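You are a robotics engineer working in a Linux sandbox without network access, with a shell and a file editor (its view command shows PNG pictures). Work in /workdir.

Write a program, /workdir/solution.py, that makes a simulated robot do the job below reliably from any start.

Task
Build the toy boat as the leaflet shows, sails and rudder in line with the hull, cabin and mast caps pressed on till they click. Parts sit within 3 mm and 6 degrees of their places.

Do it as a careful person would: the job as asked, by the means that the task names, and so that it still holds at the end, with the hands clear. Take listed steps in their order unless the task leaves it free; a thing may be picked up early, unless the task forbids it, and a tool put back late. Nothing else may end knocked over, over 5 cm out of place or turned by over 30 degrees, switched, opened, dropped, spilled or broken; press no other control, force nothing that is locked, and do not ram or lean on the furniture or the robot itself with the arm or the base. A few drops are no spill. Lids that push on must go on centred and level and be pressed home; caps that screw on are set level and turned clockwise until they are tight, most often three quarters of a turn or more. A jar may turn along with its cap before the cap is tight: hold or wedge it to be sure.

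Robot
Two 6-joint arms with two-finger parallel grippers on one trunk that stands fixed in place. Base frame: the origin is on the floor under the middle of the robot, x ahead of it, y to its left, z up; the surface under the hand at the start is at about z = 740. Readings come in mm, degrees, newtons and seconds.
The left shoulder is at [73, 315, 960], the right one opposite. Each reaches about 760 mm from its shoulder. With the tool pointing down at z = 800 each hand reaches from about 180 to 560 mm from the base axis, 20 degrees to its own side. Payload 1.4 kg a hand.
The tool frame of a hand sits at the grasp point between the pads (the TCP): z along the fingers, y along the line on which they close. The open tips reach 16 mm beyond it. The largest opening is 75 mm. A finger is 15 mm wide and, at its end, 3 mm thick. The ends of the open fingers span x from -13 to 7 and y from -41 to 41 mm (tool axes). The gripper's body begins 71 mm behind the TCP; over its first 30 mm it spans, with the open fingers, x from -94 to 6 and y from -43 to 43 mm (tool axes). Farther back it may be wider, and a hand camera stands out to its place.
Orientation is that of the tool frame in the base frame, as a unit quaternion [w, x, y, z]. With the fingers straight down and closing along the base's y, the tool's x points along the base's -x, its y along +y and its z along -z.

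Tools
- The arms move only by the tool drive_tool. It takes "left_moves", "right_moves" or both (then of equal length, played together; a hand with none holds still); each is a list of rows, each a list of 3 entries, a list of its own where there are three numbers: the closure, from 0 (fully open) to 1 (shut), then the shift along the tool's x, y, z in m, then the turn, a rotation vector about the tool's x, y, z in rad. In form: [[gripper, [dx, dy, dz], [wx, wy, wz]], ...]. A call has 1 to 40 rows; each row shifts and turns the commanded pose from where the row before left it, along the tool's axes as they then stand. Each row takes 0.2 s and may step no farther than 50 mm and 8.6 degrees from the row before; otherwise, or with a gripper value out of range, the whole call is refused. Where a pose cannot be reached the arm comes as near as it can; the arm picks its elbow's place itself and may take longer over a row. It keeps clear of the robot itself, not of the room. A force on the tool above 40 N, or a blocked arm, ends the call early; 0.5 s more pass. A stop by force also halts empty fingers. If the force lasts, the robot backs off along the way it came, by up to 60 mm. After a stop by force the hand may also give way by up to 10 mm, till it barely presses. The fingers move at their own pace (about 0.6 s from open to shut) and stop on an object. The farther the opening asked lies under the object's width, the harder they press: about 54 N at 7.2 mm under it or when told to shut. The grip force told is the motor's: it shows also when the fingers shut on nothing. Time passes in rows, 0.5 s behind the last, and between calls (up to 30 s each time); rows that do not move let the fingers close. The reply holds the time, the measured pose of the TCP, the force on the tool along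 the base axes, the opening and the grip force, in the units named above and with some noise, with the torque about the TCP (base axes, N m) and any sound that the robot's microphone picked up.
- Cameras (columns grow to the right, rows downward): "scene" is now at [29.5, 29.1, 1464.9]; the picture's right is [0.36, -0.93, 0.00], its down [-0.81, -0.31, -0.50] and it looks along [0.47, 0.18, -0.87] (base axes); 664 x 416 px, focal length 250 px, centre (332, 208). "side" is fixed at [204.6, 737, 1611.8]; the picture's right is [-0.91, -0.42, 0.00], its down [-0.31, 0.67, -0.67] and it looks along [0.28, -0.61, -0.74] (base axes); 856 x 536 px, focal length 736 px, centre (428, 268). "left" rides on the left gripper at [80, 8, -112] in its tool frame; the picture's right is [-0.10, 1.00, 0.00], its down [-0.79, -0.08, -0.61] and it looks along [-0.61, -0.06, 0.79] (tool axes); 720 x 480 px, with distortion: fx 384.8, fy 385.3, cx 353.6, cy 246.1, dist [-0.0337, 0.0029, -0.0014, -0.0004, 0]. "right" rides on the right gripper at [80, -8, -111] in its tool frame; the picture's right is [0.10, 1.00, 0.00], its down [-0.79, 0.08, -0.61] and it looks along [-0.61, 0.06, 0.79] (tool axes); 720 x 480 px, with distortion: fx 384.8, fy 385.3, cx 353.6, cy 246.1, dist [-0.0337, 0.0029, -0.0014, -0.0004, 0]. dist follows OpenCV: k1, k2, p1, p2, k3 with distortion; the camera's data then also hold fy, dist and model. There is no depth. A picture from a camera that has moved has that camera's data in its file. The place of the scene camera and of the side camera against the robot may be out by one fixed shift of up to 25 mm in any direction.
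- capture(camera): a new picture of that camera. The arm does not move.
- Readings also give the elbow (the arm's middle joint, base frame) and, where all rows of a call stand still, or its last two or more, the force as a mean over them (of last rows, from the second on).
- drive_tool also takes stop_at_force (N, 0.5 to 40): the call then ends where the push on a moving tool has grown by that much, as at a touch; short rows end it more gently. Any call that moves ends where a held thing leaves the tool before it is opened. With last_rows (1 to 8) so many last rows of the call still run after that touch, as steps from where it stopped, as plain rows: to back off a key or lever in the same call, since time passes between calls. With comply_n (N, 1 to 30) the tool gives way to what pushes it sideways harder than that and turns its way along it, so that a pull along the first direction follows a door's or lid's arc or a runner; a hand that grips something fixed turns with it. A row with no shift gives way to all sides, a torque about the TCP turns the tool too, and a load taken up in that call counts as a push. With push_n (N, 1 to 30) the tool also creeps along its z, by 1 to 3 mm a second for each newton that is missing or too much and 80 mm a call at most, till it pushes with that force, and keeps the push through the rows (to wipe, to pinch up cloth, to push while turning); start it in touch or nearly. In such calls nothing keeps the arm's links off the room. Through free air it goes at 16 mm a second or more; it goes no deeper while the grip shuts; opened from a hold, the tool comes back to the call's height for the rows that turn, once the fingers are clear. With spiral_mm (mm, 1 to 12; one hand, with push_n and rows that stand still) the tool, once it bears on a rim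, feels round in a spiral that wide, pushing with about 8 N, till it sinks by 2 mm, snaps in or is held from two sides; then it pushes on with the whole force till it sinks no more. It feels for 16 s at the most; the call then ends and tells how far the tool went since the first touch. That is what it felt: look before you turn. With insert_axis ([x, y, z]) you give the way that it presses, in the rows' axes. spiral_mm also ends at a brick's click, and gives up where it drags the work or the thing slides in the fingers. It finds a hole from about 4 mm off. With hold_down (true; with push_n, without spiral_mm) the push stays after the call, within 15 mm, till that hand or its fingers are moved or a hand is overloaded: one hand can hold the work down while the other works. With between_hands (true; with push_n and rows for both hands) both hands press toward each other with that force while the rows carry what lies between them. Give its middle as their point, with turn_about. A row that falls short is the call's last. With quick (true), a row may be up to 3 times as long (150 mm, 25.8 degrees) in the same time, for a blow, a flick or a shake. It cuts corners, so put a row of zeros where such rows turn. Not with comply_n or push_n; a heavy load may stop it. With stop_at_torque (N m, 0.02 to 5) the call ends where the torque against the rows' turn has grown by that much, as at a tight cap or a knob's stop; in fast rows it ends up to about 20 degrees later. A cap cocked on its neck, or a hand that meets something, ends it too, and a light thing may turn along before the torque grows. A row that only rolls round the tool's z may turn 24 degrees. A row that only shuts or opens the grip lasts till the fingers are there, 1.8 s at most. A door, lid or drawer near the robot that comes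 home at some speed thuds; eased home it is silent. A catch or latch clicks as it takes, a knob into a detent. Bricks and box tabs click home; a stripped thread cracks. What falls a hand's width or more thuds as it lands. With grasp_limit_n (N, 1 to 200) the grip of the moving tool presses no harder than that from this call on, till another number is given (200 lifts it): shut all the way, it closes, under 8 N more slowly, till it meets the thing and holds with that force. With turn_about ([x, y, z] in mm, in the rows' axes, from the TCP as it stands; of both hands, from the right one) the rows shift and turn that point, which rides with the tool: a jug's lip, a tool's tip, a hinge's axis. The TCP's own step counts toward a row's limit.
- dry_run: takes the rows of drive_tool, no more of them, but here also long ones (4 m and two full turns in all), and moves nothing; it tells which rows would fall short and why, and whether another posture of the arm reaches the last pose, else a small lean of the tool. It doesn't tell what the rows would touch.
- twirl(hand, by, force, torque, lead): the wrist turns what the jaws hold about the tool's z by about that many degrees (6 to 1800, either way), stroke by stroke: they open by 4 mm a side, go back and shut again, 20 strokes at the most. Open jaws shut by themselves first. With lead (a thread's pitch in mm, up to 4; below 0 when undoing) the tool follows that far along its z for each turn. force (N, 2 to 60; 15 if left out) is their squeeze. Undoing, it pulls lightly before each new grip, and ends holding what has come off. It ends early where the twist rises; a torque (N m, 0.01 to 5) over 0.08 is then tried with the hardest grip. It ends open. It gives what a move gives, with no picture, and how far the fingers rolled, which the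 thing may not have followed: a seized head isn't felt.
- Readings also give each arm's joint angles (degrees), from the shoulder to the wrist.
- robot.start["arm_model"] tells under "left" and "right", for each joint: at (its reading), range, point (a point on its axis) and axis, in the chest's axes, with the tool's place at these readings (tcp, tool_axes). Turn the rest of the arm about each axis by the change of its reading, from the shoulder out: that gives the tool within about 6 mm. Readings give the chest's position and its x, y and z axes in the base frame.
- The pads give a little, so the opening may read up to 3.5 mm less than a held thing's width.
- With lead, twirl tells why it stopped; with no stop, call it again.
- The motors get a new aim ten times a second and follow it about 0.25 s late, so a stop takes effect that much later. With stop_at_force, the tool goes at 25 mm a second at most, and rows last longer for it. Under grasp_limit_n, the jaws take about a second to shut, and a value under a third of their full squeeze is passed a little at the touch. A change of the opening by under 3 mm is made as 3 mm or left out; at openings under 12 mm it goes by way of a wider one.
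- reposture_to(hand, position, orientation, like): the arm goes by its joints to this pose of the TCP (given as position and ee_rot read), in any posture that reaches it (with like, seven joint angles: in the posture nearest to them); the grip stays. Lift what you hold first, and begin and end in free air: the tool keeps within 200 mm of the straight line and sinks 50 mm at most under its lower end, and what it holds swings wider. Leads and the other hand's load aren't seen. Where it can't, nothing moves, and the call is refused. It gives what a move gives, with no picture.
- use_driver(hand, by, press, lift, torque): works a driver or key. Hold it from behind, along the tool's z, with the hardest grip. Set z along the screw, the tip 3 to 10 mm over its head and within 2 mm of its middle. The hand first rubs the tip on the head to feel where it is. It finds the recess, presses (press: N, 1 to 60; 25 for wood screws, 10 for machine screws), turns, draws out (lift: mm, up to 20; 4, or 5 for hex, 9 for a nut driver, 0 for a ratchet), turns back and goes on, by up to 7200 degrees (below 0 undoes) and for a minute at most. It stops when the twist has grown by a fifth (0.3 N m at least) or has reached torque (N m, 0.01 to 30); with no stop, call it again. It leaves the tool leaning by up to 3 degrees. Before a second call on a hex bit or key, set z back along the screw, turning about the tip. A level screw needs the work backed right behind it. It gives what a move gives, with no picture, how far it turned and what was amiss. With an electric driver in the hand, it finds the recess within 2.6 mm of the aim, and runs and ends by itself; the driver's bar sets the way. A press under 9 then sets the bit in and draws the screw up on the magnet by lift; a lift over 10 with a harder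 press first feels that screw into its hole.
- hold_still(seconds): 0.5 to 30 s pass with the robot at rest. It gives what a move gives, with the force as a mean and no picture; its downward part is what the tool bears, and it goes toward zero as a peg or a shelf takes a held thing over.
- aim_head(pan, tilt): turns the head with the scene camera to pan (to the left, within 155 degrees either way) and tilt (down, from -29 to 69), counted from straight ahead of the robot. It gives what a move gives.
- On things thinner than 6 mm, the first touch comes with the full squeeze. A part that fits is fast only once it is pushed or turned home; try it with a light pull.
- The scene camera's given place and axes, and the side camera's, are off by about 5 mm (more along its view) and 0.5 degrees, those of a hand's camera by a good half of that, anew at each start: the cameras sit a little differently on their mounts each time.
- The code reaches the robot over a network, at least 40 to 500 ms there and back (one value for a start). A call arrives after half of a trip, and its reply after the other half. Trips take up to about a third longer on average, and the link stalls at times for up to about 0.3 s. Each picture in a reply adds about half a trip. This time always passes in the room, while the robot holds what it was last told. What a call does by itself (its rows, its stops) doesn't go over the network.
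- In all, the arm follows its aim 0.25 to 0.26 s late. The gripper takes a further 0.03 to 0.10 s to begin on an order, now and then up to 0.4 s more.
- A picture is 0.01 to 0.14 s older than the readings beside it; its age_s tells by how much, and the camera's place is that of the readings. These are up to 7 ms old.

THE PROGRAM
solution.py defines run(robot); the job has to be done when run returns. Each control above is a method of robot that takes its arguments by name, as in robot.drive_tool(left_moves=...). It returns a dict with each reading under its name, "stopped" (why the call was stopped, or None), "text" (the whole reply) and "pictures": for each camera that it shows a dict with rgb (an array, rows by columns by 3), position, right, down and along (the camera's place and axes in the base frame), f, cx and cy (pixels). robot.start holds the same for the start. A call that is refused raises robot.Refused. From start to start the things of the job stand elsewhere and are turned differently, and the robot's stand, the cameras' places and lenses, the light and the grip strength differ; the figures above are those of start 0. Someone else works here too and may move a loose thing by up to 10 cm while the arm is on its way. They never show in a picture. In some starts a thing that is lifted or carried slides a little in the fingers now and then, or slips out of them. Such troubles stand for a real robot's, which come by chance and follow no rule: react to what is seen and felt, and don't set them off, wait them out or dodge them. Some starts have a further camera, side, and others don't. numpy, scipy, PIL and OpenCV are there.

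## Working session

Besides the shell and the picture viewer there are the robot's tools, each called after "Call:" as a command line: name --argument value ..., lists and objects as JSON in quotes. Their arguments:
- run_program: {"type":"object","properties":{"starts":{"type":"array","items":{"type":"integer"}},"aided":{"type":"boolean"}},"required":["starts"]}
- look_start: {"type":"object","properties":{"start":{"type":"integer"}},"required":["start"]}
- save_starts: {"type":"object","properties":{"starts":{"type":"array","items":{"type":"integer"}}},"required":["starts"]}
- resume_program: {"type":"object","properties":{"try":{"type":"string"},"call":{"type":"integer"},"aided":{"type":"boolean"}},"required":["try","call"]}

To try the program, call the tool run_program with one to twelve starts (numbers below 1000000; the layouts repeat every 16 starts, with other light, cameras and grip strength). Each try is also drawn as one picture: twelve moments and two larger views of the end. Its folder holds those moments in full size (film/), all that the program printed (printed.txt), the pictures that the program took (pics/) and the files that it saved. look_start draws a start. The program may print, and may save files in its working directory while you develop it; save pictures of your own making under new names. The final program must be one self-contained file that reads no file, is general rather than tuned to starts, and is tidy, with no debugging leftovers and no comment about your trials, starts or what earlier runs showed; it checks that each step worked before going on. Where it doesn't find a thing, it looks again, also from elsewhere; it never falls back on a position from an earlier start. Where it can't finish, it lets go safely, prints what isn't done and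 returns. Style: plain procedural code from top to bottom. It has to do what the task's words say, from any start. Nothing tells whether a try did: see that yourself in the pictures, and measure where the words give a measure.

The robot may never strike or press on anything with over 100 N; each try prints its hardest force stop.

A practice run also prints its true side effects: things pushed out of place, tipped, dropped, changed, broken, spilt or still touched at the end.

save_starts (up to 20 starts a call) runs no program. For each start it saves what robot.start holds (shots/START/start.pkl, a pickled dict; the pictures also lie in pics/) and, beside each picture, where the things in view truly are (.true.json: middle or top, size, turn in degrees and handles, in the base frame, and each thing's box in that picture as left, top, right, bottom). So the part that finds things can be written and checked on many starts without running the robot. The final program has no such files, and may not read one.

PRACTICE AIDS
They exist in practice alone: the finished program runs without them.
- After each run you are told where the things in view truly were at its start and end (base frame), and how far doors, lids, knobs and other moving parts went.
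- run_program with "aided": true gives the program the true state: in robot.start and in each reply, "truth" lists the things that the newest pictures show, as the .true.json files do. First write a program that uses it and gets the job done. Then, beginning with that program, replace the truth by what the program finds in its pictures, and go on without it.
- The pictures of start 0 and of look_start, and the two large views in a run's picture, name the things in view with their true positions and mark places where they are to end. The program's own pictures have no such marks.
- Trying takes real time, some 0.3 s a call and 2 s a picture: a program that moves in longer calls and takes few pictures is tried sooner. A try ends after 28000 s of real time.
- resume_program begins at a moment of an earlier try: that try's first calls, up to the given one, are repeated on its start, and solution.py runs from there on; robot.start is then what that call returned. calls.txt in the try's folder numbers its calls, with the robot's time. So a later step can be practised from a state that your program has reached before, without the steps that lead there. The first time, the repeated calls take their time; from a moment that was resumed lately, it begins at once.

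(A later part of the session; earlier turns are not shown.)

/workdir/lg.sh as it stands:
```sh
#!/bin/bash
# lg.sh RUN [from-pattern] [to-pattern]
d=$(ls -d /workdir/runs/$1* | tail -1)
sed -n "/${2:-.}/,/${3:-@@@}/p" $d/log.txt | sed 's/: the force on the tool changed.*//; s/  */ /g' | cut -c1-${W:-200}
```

```bash
cd /workdir && ls runs/034_start222/*.pkl runs/034_start220/*.pkl | tr '\n' ' '; ls runs/034_start222/pics | head -8; ls runs/034_start222/pics | grep -c true; head -c 900 shots/0/pics/*scene.true.json; ./lg.sh 034_start220 'plan rudder' 'state rudder' | cut -c1-170 | head -24;  ./lg.sh 034_start210 'berth' 'state moor' | cut -c1-170 | tail -16; ./lg.sh 028_start98 'berth' 'state moor' | cut -c1-170 | head -20
```

```text
runs/034_start220/state_0034_survey.pkl runs/034_start220/state_0068_moor.pkl runs/034_start220/state_0101_ballast.pkl runs/034_start220/state_0198_cabin.pkl runs/034_start220/state_0237_rudder.pkl runs/034_start220/state_0272_ring.pkl runs/034_start220/state_0277_trouble.pkl runs/034_start220/state_0314_mast.pkl runs/034_start220/state_0360_mast.pkl runs/034_start220/state_0375_trouble.pkl runs/034_start220/state_0454_sail.pkl runs/034_start220/state_0502_sail.pkl runs/034_start220/state_0542_cap.pkl runs/034_start220/state_0593_cap.pkl runs/034_start220/state_0601_review.pkl runs/034_start220/state_0605_park.pkl runs/034_start222/state_0034_survey.pkl runs/034_start222/state_0073_moor.pkl runs/034_start222/state_0073_trouble.pkl runs/034_start222/state_0104_trouble.pkl runs/034_start222/state_0138_trouble.pkl runs/034_start222/state_0197_ballast.pkl runs/034_start222/state_0248_cabin.pkl runs/034_start222/state_0286_rudder.pkl runs/034_start222/state_0323_ring.pkl runs/034_start222/state_0361_mast.pkl runs/034_start222/state_0399_mast.pkl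 runs/034_start222/state_0424_trouble.pkl runs/034_start222/state_0443_trouble.pkl 000_left.json
000_left.png
000_right.json
000_right.png
000_scene.json
000_scene.png
000_side.json
000_side.png
0
{"time_s": 0.0, "things": [{"name": "boat hull", "centre": [385.0, 117.0, 773.0], "size": [300.0, 92.0, 66.0], "yaw": 167.0, "tilt": 0, "foot_top_z": [740.0, 806.0], "box": [320, 178, 381, 254]}, {"name": "ballast weight", "centre": [454.0, -85.0, 756.0], "size": [24.0, 24.0, 33.0], "yaw": 90.0, "tilt": 0, "foot_top_z": [740.0, 773.0], "box": [411, 219, 420, 226]}, {"name": "life ring", "centre": [613.0, 61.0, 747.0], "size": [41.0, 41.0, 15.0], "yaw": 44.0, "tilt": 0, "foot_top_z": [740.0, 755.0], "box": [378, 166, 390, 177]}, {"name": "rudder", "centre": [566.0, 375.0, 769.0], "size": [76.0, 12.0, 50.0], "yaw": 119.0, "tilt": 2, "foot_top_z": [743.0, 796.0], "box": [287, 147, 309, 158]}, {"name": "mast", "centre": [422.0, 430.0, 827.0], "size": [10.0, 10.0, 150.0], "yaw": -61.0, "tilt": 0, "foot_top_z": [752.0, 902.0], "box": [254, 151, 266, 178]}, {"name": "white sail", "centre": [476[198 363] plan rudder left 4.5 [ 0. -28. 0.] -74.0 [-5. 0. 9.5]
[203 373] look v048 rigging_block 196/1.00 mast 31/1.00 red_sail 134/0.94 white_sail 24/0.22 rudder 107/0.85
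[205 375] look v049 rigging_block 186/0.99 mast 2/1.00 mast 32/1.00 red_sail 130/1.00 white_sail 33/0.31 rudder 130/0.81
[207 377] at grip rudder [-1.3 -0.4 0.9 -0.1 -0.4 -0. ]
[208 378] truth mast [389. 455. 827.] -82.0 0
[208 378] truth white sail [432. 427. 831.] -91.0 1
[208 378] truth mast [379. 400. 827.] -80.0 5
[208 378] truth red sail [479. 421. 831.] -88.0 1
[208 378] truth rigging block [431. 405. 777.] -97.0 0
[208 378] gripped 11.2 11.2
[211 383] look v050 rudder 104/0.69
[211 383] in hand [8.8 0.5 2.1] 29.1 -5.7
[218 403] look v051 rudder 132/0.85 hull 227/0.98 cabin 23/0.96 || rudder 59/0.91 hull 232/0.91 cabin 178/0.95
[218 403] in hand [11.2 0.4 6.5] 19.8 -4.0
[218 403] off [ 0.9 -3.1] 20.0 9.3 1.1 False [0.4 0.3 0.4]
[222 409] look v052 rudder 126/0.82 hull 210/0.99 cabin 18/0.90 || rudder 49/0.98 hull 226/0.89 cabin 183/0.99
[222 409] off [ 2.5 -0.8] 5.9 0.7 -0.5 False [0.4 0.3 0.3]
[226 417] look v053 rudder 125/0.81 hull 210/0.99 cabin 16/0.94 || rudder 47/0.90 hull 222/0.88 cabin 182/0.97
[226 417] off [-0. -0.1] 4.5 0.1 0.3 False [0.4 0.3 0.3]
[229 422] look v054 rudder 126/0.85 hull 207/0.97 cabin 13/0.93 || rudder 38/0.90 hull 221/0.89 cabin 180/0.96
[229 422] off [0.5 0.1] -5.9 0.1 0.2 False [0.3 0.3 0.3]
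[231 426] says stopped in row 5 (left hand)
[233 429] look v055 rudder 144/0.95 hull 193/0.97 cabin 3/1.00 || rudder 22/0.85 hull 213/0.88 cabin 180/0.97
[233 429] off [ 0.4 -0.3] -20.2 0.7 -0.0 True [0.4 0.3 0.4]
[34 111] berth [350. 80.] -60.0 58.8 6.5 8.0 False
[37 116] look v013 hull 297/0.97
[39 117] look v014 hull 344/0.95
[41 118] at grip hull [ 0.7 -1.1 -0. 0.2 -0. 0. ]
[42 119] gripped 19.0 20
[45 123] look v015 hull 97/0.25
[45 124] look v016 hull 78/0.18
[45 124] in hand [-10.7 -0.1 9.1] 45.1 1.0
[48 135] look v017 hull 77/0.17
[48 135] look v018 hull 87/0.19
[48 135] in hand [-11.3 -0. 7.6] 45.5 2.5
[52 141] down [347.7 83.5 742.8] 1.1
[56 145] look v019 hull 326/0.99
[56 147] berth [348.6 81. ] -66.2 4.2 5.2 5.8 True
[56 147] == state moor
[18 121] berth [350. 80.] -60.0 59.2 6.5 8.1 False
[20 126] look v013 hull 300/0.99
[22 128] look v014 hull 347/0.97
[25 129] at grip hull [ 1.7 -1.2 1.6 0.2 0. 0. ]
[26 130] gripped 18.7 20
[29 134] look v015 hull 80/0.19
[29 135] look v016 hull 93/0.22
[29 135] in hand [-6.5 0.4 2.6] 45.1 -0.6
[31 146] look v017 hull 104/0.23
[31 147] look v018 hull 58/0.14
[31 147] in hand [-11.9 0.5 -20. ] 48.3 -0.9
[35 154] down [342.6 82. 745.7] 3.1
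[39 157] look v019 hull 326/0.97
[39 158] berth [342.4 83. ] -67.5 4.0 5.1 5.7 True
[39 158] == state moor
```

```bash
cd /workdir && wc -l src/*.py && cat src/a_geom.py src/b_shapes.py
```

```text
   140 src/a_geom.py
    85 src/b_shapes.py
   312 src/c_fit.py
   153 src/d_arm.py
   205 src/e_plan.py
   333 src/f_look.py
   325 src/g_hand.py
   269 src/h_job.py
    75 src/x_log.py
    45 src/x_probe1.py
     5 src/x_probe2.py
    29 src/x_probe3.py
    27 src/x_probe4.py
    16 src/x_probe5.py
    25 src/x_run.py
    68 src/xlib.py
  2112 total
import re

import cv2
import numpy as np
from scipy.spatial.transform import Rotation


class Bag:
    """A plain record."""

    def __init__(self, **fields):
        self.__dict__.update(fields)


class Trouble(Exception):
    """A step could not be done."""


# ---------------------------------------------------------------- poses (4 x 4, in mm)

UP = np.array([0.0, 0.0, 1.0])


def unit(v):
    v = np.asarray(v, float)
    return v / np.maximum(np.linalg.norm(v, axis=-1, keepdims=True), 1e-9)


def pose(p=(0, 0, 0), R=np.eye(3)):
    T = np.tile(np.eye(4), np.broadcast_shapes(np.shape(p)[:-1], np.shape(R)[:-2]) + (1, 1))
    T[..., :3, 3], T[..., :3, :3] = p, R
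    return T


def rot(vector):
    """Rotation matrix of a rotation vector in degrees."""
    return Rotation.from_rotvec(np.radians(vector).reshape(-1, 3)).as_matrix().reshape(np.shape(vector) + (3,))


def rotvec(R):
    return np.degrees(Rotation.from_matrix(R[..., :3, :3]).as_rotvec())


def placed(x, y, z, yaw=0.0):
    return pose((x, y, z), rot((0, 0, yaw)))


def spun(angles):
    return pose(R=rot(np.multiply.outer(angles, UP)))


def inv(T):
    return np.linalg.inv(T)


def apply(T, points):
    """Points carried by a pose, or a set of points carried by each of many poses."""
    return np.asarray(points, float) @ T[..., :3, :3].swapaxes(-1, -2) + (T[:3, 3] if T.ndim == 2 else T[..., None, :3, 3])


def twist(d):
    d = np.asarray(d, float)
    return pose(d[..., :3], rot(d[..., 3:]))


def untwist(T):
    return np.concatenate([T[..., :3, 3], rotvec(T)], -1)


def yaw_of(T):
    return np.degrees(np.arctan2(T[1, 0] - T[0, 1], T[0, 0] + T[1, 1]))


def tilt_of(T):
    return np.degrees(np.arccos(np.clip(T[2, 2], -1, 1)))


def wrap(angle, period=360.0):
    return (angle + period / 2) % period - period / 2


def grid(*axes):
    return np.stack(np.meshgrid(*axes, indexing="ij"), -1).reshape(-1, len(axes)).astype(float)


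def span(limit, step):
    return np.arange(-int(limit / step), int(limit / step) + 1) * step


# ---------------------------------------------------------------- shapes, made of convex solids


def loft(paint, rings, weight=1.0):
    """A convex solid through rings of corners. weight tells how far its outline is trusted."""
    rings = np.asarray(rings, float)
    m, k = rings.shape[:2]
    index = np.arange(m * k).reshape(m, k)
    after = np.roll(index, -1, 1)
    v = rings.reshape(-1, 3)
    quads = np.stack([index[:-1], after[:-1], after[1:], index[1:]], -1).reshape(-1, 4)
    ends = [np.cross(r - r.mean(0), np.roll(r, -1, 0) - r.mean(0)).sum(0) for r in rings[[0, -1]]]
    normal = unit(np.vstack([np.cross(v[quads[:, 2]] - v[quads[:, 0]], v[quads[:, 3]] - v[quads[:, 1]])] + ends))
    centre = np.vstack([v[quads].mean(1), rings[0].mean(0), rings[-1].mean(0)])
    normal *= np.sign(((centre - v.mean(0)) * normal).sum(1))[:, None]
    n = len(quads)
    side = np.arange(n).reshape(m - 1, k)
    around = np.stack([index, after, np.vstack([np.full(k, n), side]), np.vstack([side, np.full(k, n + 1)])], -1)
    along = np.stack([index[:-1], index[1:], side, np.roll(side, 1, 1)], -1)
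    return Bag(paint=paint, weight=weight, v=v, normal=normal, offset=(normal * centre).sum(1),
               reach=(v @ normal.T).max(0), edges=np.vstack([around.reshape(-1, 4), along.reshape(-1, 4)]),
               centre=v.mean(0), radius=np.linalg.norm(v - v.mean(0), axis=1).max())


def turned(paint, profile, x=0.0, y=0.0, weight=1.0, sides=24):
    """An upright round solid; profile lists (radius, height)."""
    a = np.arange(sides) * 2 * np.pi / sides
    grow = 2 / (1 + np.cos(np.pi / sides))
    return loft(paint, [np.c_[x + grow * r * np.cos(a), y + grow * r * np.sin(a), np.full(sides, z)]
                        for r, z in profile], weight)


def hole(radius, z, x=0.0, y=0.0, paint="dark", weight=1.0):
    return turned(paint, [(radius, z - 0.01), (radius, z + 0.02)], x, y, weight)


def plate(paint, outline, half, weight=1.0):
    """A solid with this (x, z) outline that spans y from -half to half."""
    return loft(paint, [[(x, y, z) for x, z in outline] for y in (-half, half)], weight)


def box(paint, x0, x1, half, z0, z1, weight=1.0):
    return plate(paint, [(x0, z0), (x1, z0), (x1, z1), (x0, z1)], half, weight)


def rod(paint, a, b, radius, weight=1.0):
    """A round bar between two (x, z) points."""
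    a, b = np.array([a[0], 0.0, a[1]]), np.array([b[0], 0.0, b[1]])
    t = np.arange(12)[:, None] * np.pi / 6
    ring = radius * (np.cos(t) * [0, 1, 0] + np.sin(t) * np.cross(unit(b - a), [0, 1, 0]))
    return loft(paint, [a + ring, b + ring], weight)
TONES = {  # mean brightness, red-green, green-blue; spread of brightness, of saturation, of hue
    "table": (0.0, 0.005, 0.005, 0.4, 0.025, 0.015),
    "dark": (-1.35, 0.08, 0.06, 0.55, 0.1, 0.06),
    "finger": (-1.0, 0.015, 0.015, 0.55, 0.03, 0.02),
    "wood": (0.0, 0.092, 0.122, 0.42, 0.04, 0.02),
    "brass": (-0.45, 0.13, 0.23, 0.5, 0.085, 0.055),
    "blue": (-1.0, -0.062, -0.135, 0.45, 0.07, 0.035),
    "keel": (-1.2, 0.26, 0.012, 0.45, 0.08, 0.03),
    "mast": (-0.55, 0.19, 0.148, 0.35, 0.04, 0.024),
    "rudder": (-0.75, 0.2, 0.12, 0.48, 0.055, 0.024),
    "white": (0.15, 0.023, 0.038, 0.35, 0.025, 0.014),
    "red": (-0.7, 0.46, 0.035, 0.35, 0.08, 0.03),
    "green": (-0.38, -0.15, 0.12, 0.38, 0.07, 0.03),
    "orange": (-0.15, 0.28, 0.14, 0.48, 0.085, 0.035),
    "yellow": (-0.1, 0.094, 0.28, 0.42, 0.06, 0.03),
}
PAINT = {name: i for i, name in enumerate(TONES)}
TONE_MEAN = np.array([t[:3] for t in TONES.values()])
TONE_WHITEN = np.array([rot((np.degrees(np.arctan2(t[2], t[1])), 0, 0)) / t[3:] for t in TONES.values()])

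TABLE, DECK, SOCKET_TOP = 740.0, 40.0, 66.0
RUDDER_X, BOLLARD_X, AFT_X, WELL_X, FORE_X = -137.0, -82.0, -35.0, 20.0, 75.0


def hull_shape():
    half = np.array([(-150, 32), (-120, 39), (-70, 44.5), (-10, 46), (40, 43.5), (80, 36), (115, 23), (150, 2.2)])
    xy = np.vstack([half, half[::-1] * [1, -1]])

    def ring(z, stern=-150, bow=150, beam=1.0):
        return np.c_[stern + (xy[:, 0] + 150) / 300 * (bow - stern), xy[:, 1] * beam, np.full(len(xy), z)]

    waterline = ring(12, -147, 134, 0.88)
    shape = [loft("wood", [ring(DECK - 4), ring(DECK)]), loft("blue", [waterline, ring(DECK - 4)], 0.2),
             loft("keel", [ring(0, -146, 124, 0.74), waterline], 0.2), hole(3.3, DECK, RUDDER_X),
             turned("brass", [(4.95, DECK), (4.95, 57.5), (4.1, 58.3)], BOLLARD_X)]
    for x in (AFT_X, FORE_X):
        shape += [turned("brass", [(9.95, DECK), (9.95, SOCKET_TOP - 0.8), (9.1, SOCKET_TOP)], x),
                  hole(5.25, SOCKET_TOP, x)]
    shape += [box("wood", WELL_X + x - 2, WELL_X + x + 2, 17, DECK, DECK + 5.5, 0) for x in (-20, 20)]
    return shape + [hole(12.5, DECK, WELL_X, paint="blue", weight=0.3)]


HULL = hull_shape()
BLOCK_TOP = 38.0
BLOCK = [box("wood", -78.2, 78.2, 72.6, 0, BLOCK_TOP)]
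BALLAST = [turned("brass", [(11, 0), (11.8, 0.8), (11.8, 32), (11, 32.8)])]
CAP = [turned("yellow", [(9, 0), (9, 14.9), (6.6, 18.7), (4, 20)]), turned("dark", [(3.2, -0.02), (3.2, 0)])]
RING = [turned("orange", [(13.4 + 7.4 * np.cos(a), 7.4 + 7.4 * np.sin(a)) for a in np.radians(range(-90, 91, 30))])]
MAST = [turned("mast", [(4.85, 0), (4.85, 140.4)]), turned("brass", [(2.9, 140.4), (2.9, 149), (2, 150)])]
RUDDER = [box("rudder", -39, 11, 5.8, 0, 15.4), rod("rudder", (11, 10.3), (29, 10.3), 3.1),
          plate("rudder", [(-20, 0), (-38, 0), (-46, -34), (-22, -34)], 2.2),
          turned("brass", [(2, -20), (2.9, -19), (2.9, 0)])]
CABIN = [box("white", -25, 25, 20.7, 0, 17.3),
         loft("green", [[(x * (25.7 - e), y * (21.5 - e), z) for x, y in ((-1, -1), (1, -1), (1, 1), (-1, 1))]
                        for e, z in ((0, 17.3), (0, 20.6), (1.2, 21.8))])]
CABIN += [plate("dark", [(x + 3.7 * np.cos(a), 9.2 + 3.7 * np.sin(a)) for a in np.radians(range(0, 360, 30))], 21.1, 0.5)
          for x in (-13, 0, 13)]


def sail_shape(paint):
    return [turned("wood", [(8.1, 0), (8.1, 107.2), (7.3, 108)]), hole(5.45, 108), rod("wood", (-7, 4), (-90, 4), 2.3),
            rod("wood", (-7, 89.7), (-53, 106.9), 2.1), plate(paint, [(-7, 4), (-89, 4), (-51.4, 106.3), (-7, 89.7)], 0.5)]


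def finger_shape(sign, carries_bar):
    """One finger in the tool's axes, with its pad in the plane y = 0."""
    cuts = [(16.5, 5.7, -4.8, 0.1, 2.8), (3.9, 5.8, -16.9, 0.1, 5.1), (-8, 5.9, -27, 0.7, 7.2), (-45.7, 6.2, -61.4, 3.1, 21.9),
            (-66, 6.2, -80, 3.1, 21.9)]
    rings = [[(near, sign * inner, z), (near, sign * outer, z), (far, sign * max(inner + 1, 1.4 + 0.3 * outer), z),
              (far, sign * inner, z)] for z, near, far, inner, outer in cuts]
    shape = [loft("finger", rings[i:i + 2], float(i < 3)) for i in range(4)]
    if carries_bar:
        shape.append(loft("finger", [[(7, -sign * 36, z), (7, sign * 22, z), (-20, sign * 22, z), (-20, -sign * 36, z)]
                                     for z in (-58, -72)], 0))
    return shape


PALM = [box("finger", -94, 7, 43, -101, -69, 0), turned("finger", [(34, -200), (34, -101)], -44, weight=0, sides=8)]
CAMERA = [plate("finger", [(90.3, -103.6), (69.7, -119.4), (84.3, -138.4), (104.9, -122.6)], 22, 0),
          box("finger", -10, 75, 13, -133, -118, 0)]
WRIST = [box("finger", -42, 42, 46, -105, 42, 0)]
FOREARM = [plate("white", [(-45, -45), (40, -45), (245, 20), (245, 102), (20, 102), (-45, 45)], 48, 0)]
UPPER_ARM = [box("white", -48, 48, 55, -110, 264, 0)]
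ROOM = [box("table", 738, 1500, 1500, TABLE, 2000, 0), box("table", -500, 175, 1500, 0, 930, 0),
        box("table", -100, 95, 95, 0, 1600, 0)]
```

```bash
cd /workdir && cat src/c_fit.py src/d_arm.py
```

```text
# ---------------------------------------------------------------- frames, and how well they are known

BELIEF = Bag(frames=[], cover=np.zeros((0, 0)))


def frame(T, parent=None, shape=None, name=""):
    """A pose relative to a parent, which may carry a shape. Pictures correct it once it is loosened."""
    return Bag(T=T.copy(), parent=parent, shape=shape, name=name, slots=None, pivot=np.eye(4))


def stir(f, mm, degrees):
    """A frame may have moved by about so much, along and about the axes of its pivot."""
    BELIEF.cover[f.slots, f.slots] += np.r_[np.broadcast_to(mm, 3), np.broadcast_to(degrees, 3)] ** 2.0


def fade(f, share):
    BELIEF.cover[f.slots] *= share
    BELIEF.cover[:, f.slots] *= share


def loosen(f, mm, degrees, pivot=np.eye(4)):
    """Forget what was known of a frame, but that it is within about so much of where it is now, in the pivot's axes."""
    if f.slots is None:
        f.slots = len(BELIEF.cover) + np.arange(6)
        BELIEF.frames.append(f)
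        BELIEF.cover = np.pad(BELIEF.cover, (0, 6))
    f.pivot = pivot
    fade(f, 0)
    stir(f, mm, degrees)
    return f


def remember():
    return [(f.T, f.pivot) for f in BELIEF.frames], BELIEF.cover.copy()


def recall(memory):
    for f, entry in zip(BELIEF.frames, memory[0]):
        f.T, f.pivot = entry
    n = len(memory[1])
    BELIEF.cover[:n], BELIEF.cover[:, :n] = 0, 0
    BELIEF.cover[:n, :n] = memory[1]


def world(f):
    return f.T if f.parent is None else world(f.parent) @ f.T


def lineage(f):
    return [] if f is None else [f] + lineage(f.parent)


def root_of(f):
    return lineage(f)[-1]


def correct(poses, error):
    for f, (T, pivot), move in zip(BELIEF.frames, poses, twist(error.reshape(-1, 6))):
        f.T = T @ pivot @ move @ inv(pivot)


def influence(f, other):
    """How the errors of all frames shift and turn a frame against another one, in the frame's own axes."""
    G, back = np.zeros((6, len(BELIEF.cover))), inv(world(f))
    for sign, chain in ((1, lineage(f)), (-1, lineage(other))):
        for link in chain:
            if link.slots is not None:
                T = back @ world(link) @ link.pivot
                G[:3, link.slots[:3]] += sign * T[:3, :3]
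                G[3:, link.slots[3:]] += sign * T[:3, :3]
                G[:3, link.slots[3:]] += sign * np.radians(np.cross(T[:3, 3], T[:3, :3].T)).T
    return G


def spread(f, other=None):
    """The covariance of a frame's place (mm) and turn (degrees) against another one, in its own axes."""
    G = influence(f, other)
    return G @ BELIEF.cover @ G.T


def doubt(f, other=None):
    return np.sqrt(np.maximum(np.diag(spread(f, other)), 0))


# ---------------------------------------------------------------- fitting shapes to pictures

MODEL_ERROR = np.array([0.12, 0.12, 0.15, 0.12, 0.12, 0.12])
EDGE_BIAS = 0.7  # pixels by which blur and shade may widen or narrow a whole outline


def to_pixels(view, xy):
    """From points on the camera's plane z = 1 to pixels, with the lens's distortion."""
    k1, k2, p1, p2, k3 = view.dist
    x, y = xy[..., 0], xy[..., 1]
    r2 = np.minimum(x * x + y * y, 2.5)
    k = 1 + r2 * (k1 + r2 * (k2 + r2 * k3))
    return np.stack([view.cx + view.fx * (x * k + 2 * p1 * x * y + p2 * (r2 + 2 * x * x)),
                     view.cy + view.fy * (y * k + p1 * (r2 + 2 * y * y) + 2 * p2 * x * y)], -1)


def to_plane(view, pixels):
    K = np.array([[view.fx, 0, view.cx], [0, view.fy, view.cy], [0, 0, 1]])
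    return cv2.undistortPoints(np.asarray(pixels, float).reshape(-1, 1, 2), K, view.dist).reshape(-1, 2)


def project(view, points):
    p = apply(inv(world(view.eye)), points)
    return to_pixels(view, p[..., :2] / np.maximum(p[..., 2:], 1.0))


def inside(view, pixels, margin=2):
    h, w = view.rgb.shape[:2]
    return ((pixels >= margin) & (pixels <= np.array([w, h]) - 1 - margin)).all(-1)


def sample(image, pixels):
    flat = pixels.reshape(-1, 2).astype(np.float32)
    flat = np.vstack([flat, np.zeros((-len(flat) % 1000, 2), np.float32)]).reshape(-1, 1000, 2)
    out = cv2.remap(image, flat, None, cv2.INTER_LINEAR, borderMode=cv2.BORDER_REPLICATE)
    return out.reshape(-1, *image.shape[2:])[:pixels.size // 2].reshape(pixels.shape[:-1] + image.shape[2:])


def cast(view, bodies, xy):
    """For each ray of the camera, the depth, paint and owner (index in bodies) of the first solid hit."""
    rays = np.c_[xy, np.ones(len(xy))]
    depth, paint, owner = np.full(len(xy), np.inf), np.zeros(len(xy), int), np.full(len(xy), -1)
    eye = world(view.eye)
    for i, body in enumerate(bodies):
        T = inv(world(body)) @ eye
        origin, d = T[:3, 3], rays @ T[:3, :3].T
        ways = unit(d)
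        for s in body.shape:
            c = s.centre - origin
            near = np.flatnonzero(ways @ c > np.sqrt(c @ c - s.radius ** 2) if c @ c > s.radius ** 2 else depth)
            if len(near) == 0:
                continue
            slope = d[near] @ s.normal.T
            t = (s.reach - s.normal @ origin) / np.where(np.abs(slope) < 1e-9, 1e-9, slope)
            enter = np.where(slope < 0, t, -np.inf).max(1)
            hit = (enter < np.where(slope >= 0, t, np.inf).min(1)) & (enter > 0) & (enter < depth[near])
            depth[near[hit]], paint[near[hit]], owner[near[hit]] = enter[hit], PAINT[s.paint], i
    return depth, paint, owner


def outline(view, body, bodies, spacing=4.0):
    """Points on the visible outline of a body's solids, with the paints expected on either side."""
    T = inv(world(view.eye)) @ world(body)
    origin = inv(T)[:3, 3]
    found = []
    for number, s in enumerate(body.shape):
        if not s.weight:
            continue
        front = s.normal @ origin > s.offset
        e = s.edges[front[s.edges[:, 2]] != front[s.edges[:, 3]]]
        v = apply(T, s.v)
        e = e[(v[e[:, 0], 2] > 15) & (v[e[:, 1], 2] > 15)]
        if len(e) == 0:
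            continue
        xy = v[:, :2] / np.maximum(v[:, 2:], 15)
        way = xy[e[:, 1]] - xy[e[:, 0]]
        length = np.minimum(np.linalg.norm(way, axis=1) * view.fx, 1500)
        total = np.cumsum(length)
        at = np.arange(spacing / 2, total[-1], spacing)
        k = np.searchsorted(total, at)
        t = 1 - (total[k] - at) / length[k]
        normal = unit(way[k] @ [[0, 1], [-1, 0]])
        normal *= np.sign(((xy[e[k, 0]] - xy.mean(0)) * normal).sum(1))[:, None]
        found.append(np.c_[s.v[e[k, 0]] * (1 - t[:, None]) + s.v[e[k, 1]] * t[:, None], normal,
                           np.tile([PAINT[s.paint], s.weight, number], (len(k), 1)), e[k, :2], t])
    rows = np.vstack(found) if found else np.zeros((0, 11))
    p = apply(T, rows[:, :3])
    xy = p[:, :2] / p[:, 2:]
    keep = inside(view, to_pixels(view, xy), 4)
    rows, p, xy = rows[keep], p[keep], xy[keep]
    step = rows[:, 3:5] / view.fx
    depth, paint, owner = (a.reshape(4, -1) for a in
                           cast(view, bodies, np.vstack([xy + k * step for k in (-0.15, 0.7, -2.0, 2.5)])))
    me = [b is body for b in bodies].index(True)
    keep = ((paint[0] == rows[:, 5]) & (owner[0] == me) & (depth[0] > p[:, 2] - 6) & (depth[1] > p[:, 2] - 3)
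            & (paint[2] == paint[0]) & (paint[3] == paint[1]) & (paint[0] != paint[1]))
    rows = rows[keep]
    return Bag(view=view, body=body, point=rows[:, :3], normal=rows[:, 3:5], xy=xy[keep], weight=rows[:, 6],
               inner=paint[0, keep], outer=paint[1, keep], source=rows[:, 7:])


def tones(rgb):
    """Brightness (log) and two hue coordinates of colours that are scaled so that the table is 1."""
    total = rgb.sum(-1) + 0.24
    return np.stack([np.log(total / 3), (rgb[..., 0] - rgb[..., 1]) / total, (rgb[..., 1] - rgb[..., 2]) / total], -1)


def unlike(tone, paint):
    """Squared distance of tones from those of a paint, in its own spreads."""
    return ((((tone - TONE_MEAN[paint])[..., None, :] @ TONE_WHITEN[paint])[..., 0, :]) ** 2).sum(-1)


def edge_scores(o, reach):
    """How well each place along the normals of an outline looks like the edge that is expected."""
    s = np.arange(-reach - 4, reach + 4.01, 0.5)
    line = o.xy[:, None] + s[:, None] * o.normal[:, None] / o.view.fx
    across = (o.normal @ [[0, 1], [-1, 0]])[:, None] / o.view.fx
    rgb = sum(sample(o.view.rgb, to_pixels(o.view, line + k * across)) for k in (-1, 0, 1)) / 3
    inner, outer = (rgb[:, 3:-13] + rgb[:, 4:-12]) / 2, (rgb[:, 12:-4] + rgb[:, 13:-3]) / 2
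    slope = np.linalg.norm(rgb[:, 9:-7] + rgb[:, 10:-6] - rgb[:, 7:-9] - rgb[:, 6:-10], axis=-1) / 2
    a, b = tones(inner), tones(outer)
    A, B = o.inner[:, None], o.outer[:, None]
    aa, bb = unlike(a, A), unlike(b, B)
    order = unlike(b, A) - aa + unlike(a, B) - bb
    fits = 1 / (1 + (aa / 10) ** 2) / np.where(B == 0, 1 + np.minimum(bb / 20, 1.5), 1 + (bb / 10) ** 2)
    level = (inner + outer).mean(-1) / 2 + 0.3
    return s[8:-8], slope, fits * np.clip(0.4 + order / 10, 0, 1) * np.tanh(slope / level / 0.15)


def find_edges(o, reach):
    """Pick the edge for each point of an outline: its offset in pixels and how sure it is."""
    s, slope, score = edge_scores(o, reach)
    peak = (slope[:, 1:-1] >= slope[:, :-2]) & (slope[:, 1:-1] > slope[:, 2:])
    rank = peak * score[:, 1:-1] * np.sqrt(slope[:, 1:-1]) * np.exp(-0.7 * (s[1:-1] / reach) ** 2)
    k, i = rank.argmax(1) + 1, np.arange(len(rank))
    a, b, c = slope[i, k - 1], slope[i, k], slope[i, k + 1]
    o.shift = s[k] + 0.25 * np.clip((c - a) / np.maximum(2 * b - a - c, 1e-6), -1, 1)
    o.sure = score[i, k] * (rank.max(1) > 0)
    o.goal = (o.xy * o.normal).sum(1) + o.shift / o.view.fx


def residuals(o):
    """Pixel distances of an outline's points from their edges, and how a move of the body changes them."""
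    T = inv(world(o.view.eye)) @ world(o.body)
    p = apply(T, o.point)
    along = (p[:, :2] * o.normal).sum(1) / p[:, 2]
    g = (np.c_[o.normal, -along] * o.view.fx / p[:, 2:]) @ T[:3, :3]
    return (along - o.goal) * o.view.fx, np.c_[g, np.radians(np.cross(o.point, g))]


def fit(jobs, reaches=(10, 6, 3, 2)):
    """Correct the frames till the outlines of the bodies lie on the edges in the pictures.

    Each job is (view, bodies to fit, all bodies that may show). Returns the outlines.
    """
    before, P = remember()
    error, seen = np.zeros(len(P)), []
    for reach in reaches:
        lines = [outline(view, body, shown, 3.0 if reach < 5 else 5.0) for view, fitted, shown in jobs for body in fitted]
        seen = [o for o in lines if len(o.point)]
        if not seen:
            return seen
        for o in seen:
            find_edges(o, reach)
        G = np.vstack([influence(o.body, o.view.eye) for o in seen])
        for scale in np.array([0.6, 0.35, 0.2, 0.15]) * reach + 0.3:
            H, b = np.zeros((len(G), len(G))), np.zeros(len(G))
            for i, o in enumerate(seen):
                o.miss, J = residuals(o)
                w = o.weight * o.sure / (1 + (o.miss / scale) ** 2) ** 2 / (scale + 0.4) ** 2
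                weighted, k = w[:, None] * (J - w @ J / (w.sum() + EDGE_BIAS ** -2)), slice(6 * i, 6 * i + 6)
                damp = np.linalg.inv(np.eye(6) + weighted.T @ J * MODEL_ERROR ** 2)
                H[k, k], b[k] = damp @ weighted.T @ J, damp @ weighted.T @ o.miss
            gain = P @ G.T @ np.linalg.inv(np.eye(len(G)) + H @ G @ P @ G.T)
            error = gain @ (H @ G @ error - b)
            correct(before, error)
    P = P - gain @ H @ G @ P
    BELIEF.cover = (P + P.T) / 2
    return seen


def support(lines, bodies):
    """How many of the bodies' outline points lie on an edge, and their share of those in view."""
    good, total = 0.0, 0.0
    for o in (o for o in lines if o.body in bodies):
        sure = o.sure > 0.12
        bias = np.clip(np.median(np.r_[o.miss[sure], 0]), -EDGE_BIAS, EDGE_BIAS)
        good, total = good + o.weight @ (sure & (np.abs(o.miss - bias) < 1.2)), total + o.weight.sum()
    return good, good / max(total, 1)


def likeness(view, paint):
    """A picture of how much each pixel looks like a paint rather than like the table or the fingers."""
    if paint not in view.maps:
        if "tone" not in view.maps:
            view.maps["tone"] = tones(cv2.GaussianBlur(view.rgb, (0, 0), 0.8))
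            view.maps["plain"] = np.minimum(*(unlike(view.maps["tone"], PAINT[p]) for p in ("table", "finger")))
        d = unlike(view.maps["tone"], paint)
        view.maps[paint] = (np.clip(0.5 + (view.maps["plain"] - d) / 8, 0, 1) / (1 + (d / 14) ** 2)).astype(np.float32)
    return view.maps[paint]


def rate(view, bodies, shown, moves, gap=3.0):
    """How well the bodies' colours match the picture after each of these moves (in the camera's frame)."""
    score, count = np.zeros(len(moves)), 0
    for body in bodies:
        o = outline(view, body, shown, 4.0)
        p = apply(inv(world(view.eye)) @ world(body), o.point)
        step = np.c_[o.normal, np.zeros(len(p))] * p[:, 2:] * gap / view.fx
        thin = np.arange(len(p)) % (1 + len(p) // 150) == 0
        for paint in set(o.inner) - {PAINT["dark"]}:
            k = thin & (o.inner == paint)
            if not k.any():
                continue
            for sign in (-1, 1):
                q = (p[k] + sign * step[k]) @ moves[:, :3, :3].transpose(0, 2, 1) + moves[:, None, :3, 3]
                pixels = to_pixels(view, q[..., :2] / np.maximum(q[..., 2:], 1))
                score -= sign * (sample(likeness(view, paint), pixels) * inside(view, pixels)).sum(1)
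            count += k.sum()
    return score / max(count, 1)


def turn_roughly(view, bodies, shown, degrees):
    """Turn a camera that may be out by so many degrees till the bodies lie on their colours."""
    turns = grid([0], [0], [0], span(degrees, 0.8), span(degrees, 0.8), span(degrees, 3.0))
    best = -turns[rate(view, bodies, shown, twist(turns), 4.0).argmax()]
    G, (poses, P) = influence(view.eye, None), remember()
    correct(poses, P @ G.T @ np.linalg.solve(G @ P @ G.T + np.diag([9, 9, 9, 0.1, 0.1, 0.5]), best))
# ---------------------------------------------------------------- the arms

LOW, HIGH = np.array([-145, -38, 30, -82, 12, -114.0]), np.array([160, 110, 168, 82, 168, 114.0])
LINKS = np.array([(0, 0, 0), (20, 0, 0), (0, 0, 264), (245, 0, 60), (0, 0, -74), (0, 0, 0)], float)
ZERO = np.array([0, 0, 90, 90, 90, 0.0])
DOWN = np.diag([-1.0, 1.0, -1.0])
FLANGE = pose(DOWN @ (44, 0, 166.3), DOWN)
STIFFNESS = np.array([8, 8, 6, 0.24, 0.24, 0.24])  # N m for each degree
WIDE = 75.0


def make_arm(robot, name, side):
    """An arm as a chain of frames, with one for each error that lies between its readings and the truth."""
    arm = Bag(name=name, side=side, closure=0.0, held=None, joints=[], slacks=[], balance=130.0,
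              axes=np.array([(0, 0, -side), (0, 1, 0), (0, 1, 0), (0, 1, 0), (side, 0, 0), (0, 0, side)], float),
              stand=pose(np.round(robot.start["chest position"], -1) + (60, side * 300, 0)))
    arm.base = link = loosen(frame(arm.stand), 8, 0.7)
    for axis, spread in zip(arm.axes, (1, 1.5, 1.5, 3, 3, 3)):
        arm.joints.append(frame(pose(), link))
        link = loosen(frame(pose(), arm.joints[-1]), 0, np.abs(axis) * spread)
        arm.slacks.append(link)
    arm.tool = loosen(frame(FLANGE, link), 0.8, 0.15)
    arm.fingers = [frame(pose(), arm.tool, finger_shape(sign, sign == side), "finger") for sign in (1, -1)]
    arm.hand = arm.fingers + [frame(pose(), arm.tool, PALM, "palm")]
    arm.limbs = [frame(pose(), parent, shape, "limb") for parent, shape in
                 ((arm.tool, CAMERA), (arm.slacks[3], WRIST), (arm.slacks[2], FOREARM), (arm.slacks[1], UPPER_ARM))]
    take_readings(arm, robot.start)
    camera = camera_pose(robot.start["pictures"][name])
    arm.mount = pose((80, side * 7.9, -111.5), (inv(arm.reading) @ camera)[:3, :3])
    arm.skew = pose((arm.reading @ arm.mount - camera)[:3, 3])
    arm.eye = loosen(frame(arm.mount, arm.tool), 2.5, 0.2)
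    return arm


def camera_pose(picture):
    axes = np.stack([picture["right"], picture["down"], picture["along"]], 1)
    return pose(picture["position"], Rotation.from_matrix(axes).as_matrix())


def take_readings(arm, reply):
    w, x, y, z = reply[arm.name + "_ee_rot"]
    set_reading(arm, pose(reply[arm.name + "_position"], Rotation.from_quat([x, y, z, w]).as_matrix()))
    arm.opening, arm.force = reply[arm.name + "_opening"], np.array(reply[arm.name + "_contact_force"])
    for finger, sign in zip(arm.fingers, (1, -1)):
        finger.T = pose((0, sign * arm.opening / 2, 0))


def set_reading(arm, T):
    arm.reading, arm.q = T, solve(arm, inv(arm.stand) @ T)
    for joint, step in zip(arm.joints, steps(arm, arm.q)):
        joint.T = step


def steps(arm, q):
    return pose(LINKS, rot((q - ZERO)[..., None] * arm.axes))


def chain(arm, q, true=True):
    """The poses of the six joints and of the tool at these joint readings: truly, or as they would be read."""
    T, poses, step = arm.base.T if true else arm.stand, [], steps(arm, q)
    for i, slack in enumerate(arm.slacks):
        T = T @ step[..., i, :, :] @ (slack.T if true else pose())
        poses.append(T)
    return np.stack(poses + [T @ (arm.tool.T if true else FLANGE)], -3)


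def solve(arm, T):
    """Joint angles for tool poses against the arm's stand; beyond its reach the elbow comes out straight."""
    mirror = np.diag([1.0, -arm.side, 1.0, 1.0])
    T = mirror @ T @ inv(FLANGE) @ mirror
    first = np.arctan2(T[..., 1, 3], T[..., 0, 3])
    R = rot(np.degrees(first)[..., None] * -UP) @ T[..., :3, :3]
    lean = np.arctan2(R[..., 0, 2], R[..., 2, 2])
    x, z = np.hypot(T[..., 0, 3], T[..., 1, 3]) + 74 * np.sin(lean) - 20, T[..., 2, 3] + 74 * np.cos(lean)
    upper, fore = 264, np.hypot(245, 60)
    bend = np.arccos(np.clip((x * x + z * z - upper ** 2 - fore ** 2) / (2 * upper * fore), -1, 1))
    second = np.arctan2(x, z) - np.arctan2(fore * np.sin(bend), upper + fore * np.cos(bend))
    third = bend + np.arctan2(60, 245)
    return np.degrees(np.stack([first, second, third, lean + np.pi - second - third,
                                np.arccos(np.clip(-R[..., 1, 2], -1, 1)), -np.arctan2(R[..., 1, 0], R[..., 1, 1])], -1))


def joints_for(arm, T):
    """The joint readings at which the tool truly has these poses."""
    slack = np.array([rotvec(f.T) @ axis for f, axis in zip(arm.slacks, arm.axes)])
    return solve(arm, inv(arm.base.T) @ T @ inv(arm.tool.T) @ FLANGE) - slack


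def leeway(q):
    """By how many degrees the tightest joint stays inside its range, or the wrist off the first joint's axis."""
    upper, fore, hand = np.moveaxis(np.radians(np.cumsum(q[..., 1:4], -1)), -1, 0)
    radius = 20 + 264 * np.sin(upper) + 245 * np.sin(fore) - 60 * np.cos(fore) + 74 * np.sin(hand)
    return np.minimum(np.minimum(q - LOW, HIGH - q).min(-1), (radius - 70) / 4)


def softness(arm, point):
    """By how many degrees each joint gives way for each newton with which the hand presses down on a point."""
    poses = chain(arm, arm.q)[:6]
    axes = (poses[:, :3, :3] @ arm.axes[..., None])[..., 0]
    return np.cross(point - poses[:, :3, 3], axes)[:, 2] / 1000 / STIFFNESS


def aimed(p, heading, pitch=0.0):
    """A tool pose: the fingers point down, leaning by pitch toward the heading, and close across it."""
    R = rot(np.multiply.outer(heading, UP)) @ rot(np.multiply.outer(pitch, (0, -1.0, 0))) @ DOWN
    return pose(p, R)


def rows_through(arm, poses):
    """Rows that take the tool from the first of these poses through the others."""
    moves = untwist(inv(poses[:-1]) @ poses[1:])
    return [[arm.closure, (d[:3] / 1000).tolist(), np.radians(d[3:]).tolist()] for d in moves]


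def still(arm, count):
    return [[arm.closure, [0, 0, 0], [0, 0, 0]]] * count


def apart(A, B):
    """How far two poses differ, in mm, with a degree counted as 2 mm."""
    return np.linalg.norm(untwist(inv(A) @ B) * (1, 1, 1, 2, 2, 2), axis=-1)


def shake(arm, moved):
    """The play in the joints settles anew with every move."""
    share = np.exp(-moved / 80) * (0.85 if moved > 0.7 else 0.99)
    arm.tool.T = FLANGE @ twist(share * untwist(inv(FLANGE) @ arm.tool.T))
    fade(arm.tool, share)
    stir(arm.tool, 0.8 * np.sqrt(1 - share ** 2), 0.15 * np.sqrt(1 - share ** 2))


def listen(cell, reply):
    """Note that the snap-on part that is nearest to a hand has clicked home or popped off."""
    for sound in re.findall(r"\b(snap|click|pop)\b", reply["text"]):
        tools = np.array([world(arm.tool)[:3, 3] for arm in cell.arms])
        part = min([cell.cabin] + cell.caps, key=lambda p: np.linalg.norm(tools - world(p)[:3, 3], axis=1).min())
        part.fast = sound != "pop"


def drive(cell, moves, **options):
    """Play rows on one or both arms and take in the readings."""
    count = max(len(rows) for rows in moves.values())
    for first in range(0, count, 40):
        reply = cell.robot.drive_tool(**{arm.name + "_moves": (rows + still(arm, count - len(rows)))[first:first + 40]
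                                         for arm, rows in moves.items()}, **options)
        for arm in cell.arms:
            before = arm.reading
            take_readings(arm, reply)
            shake(arm, apart(before, arm.reading))
        listen(cell, reply)
        if reply["stopped"]:
            break
    return reply
```

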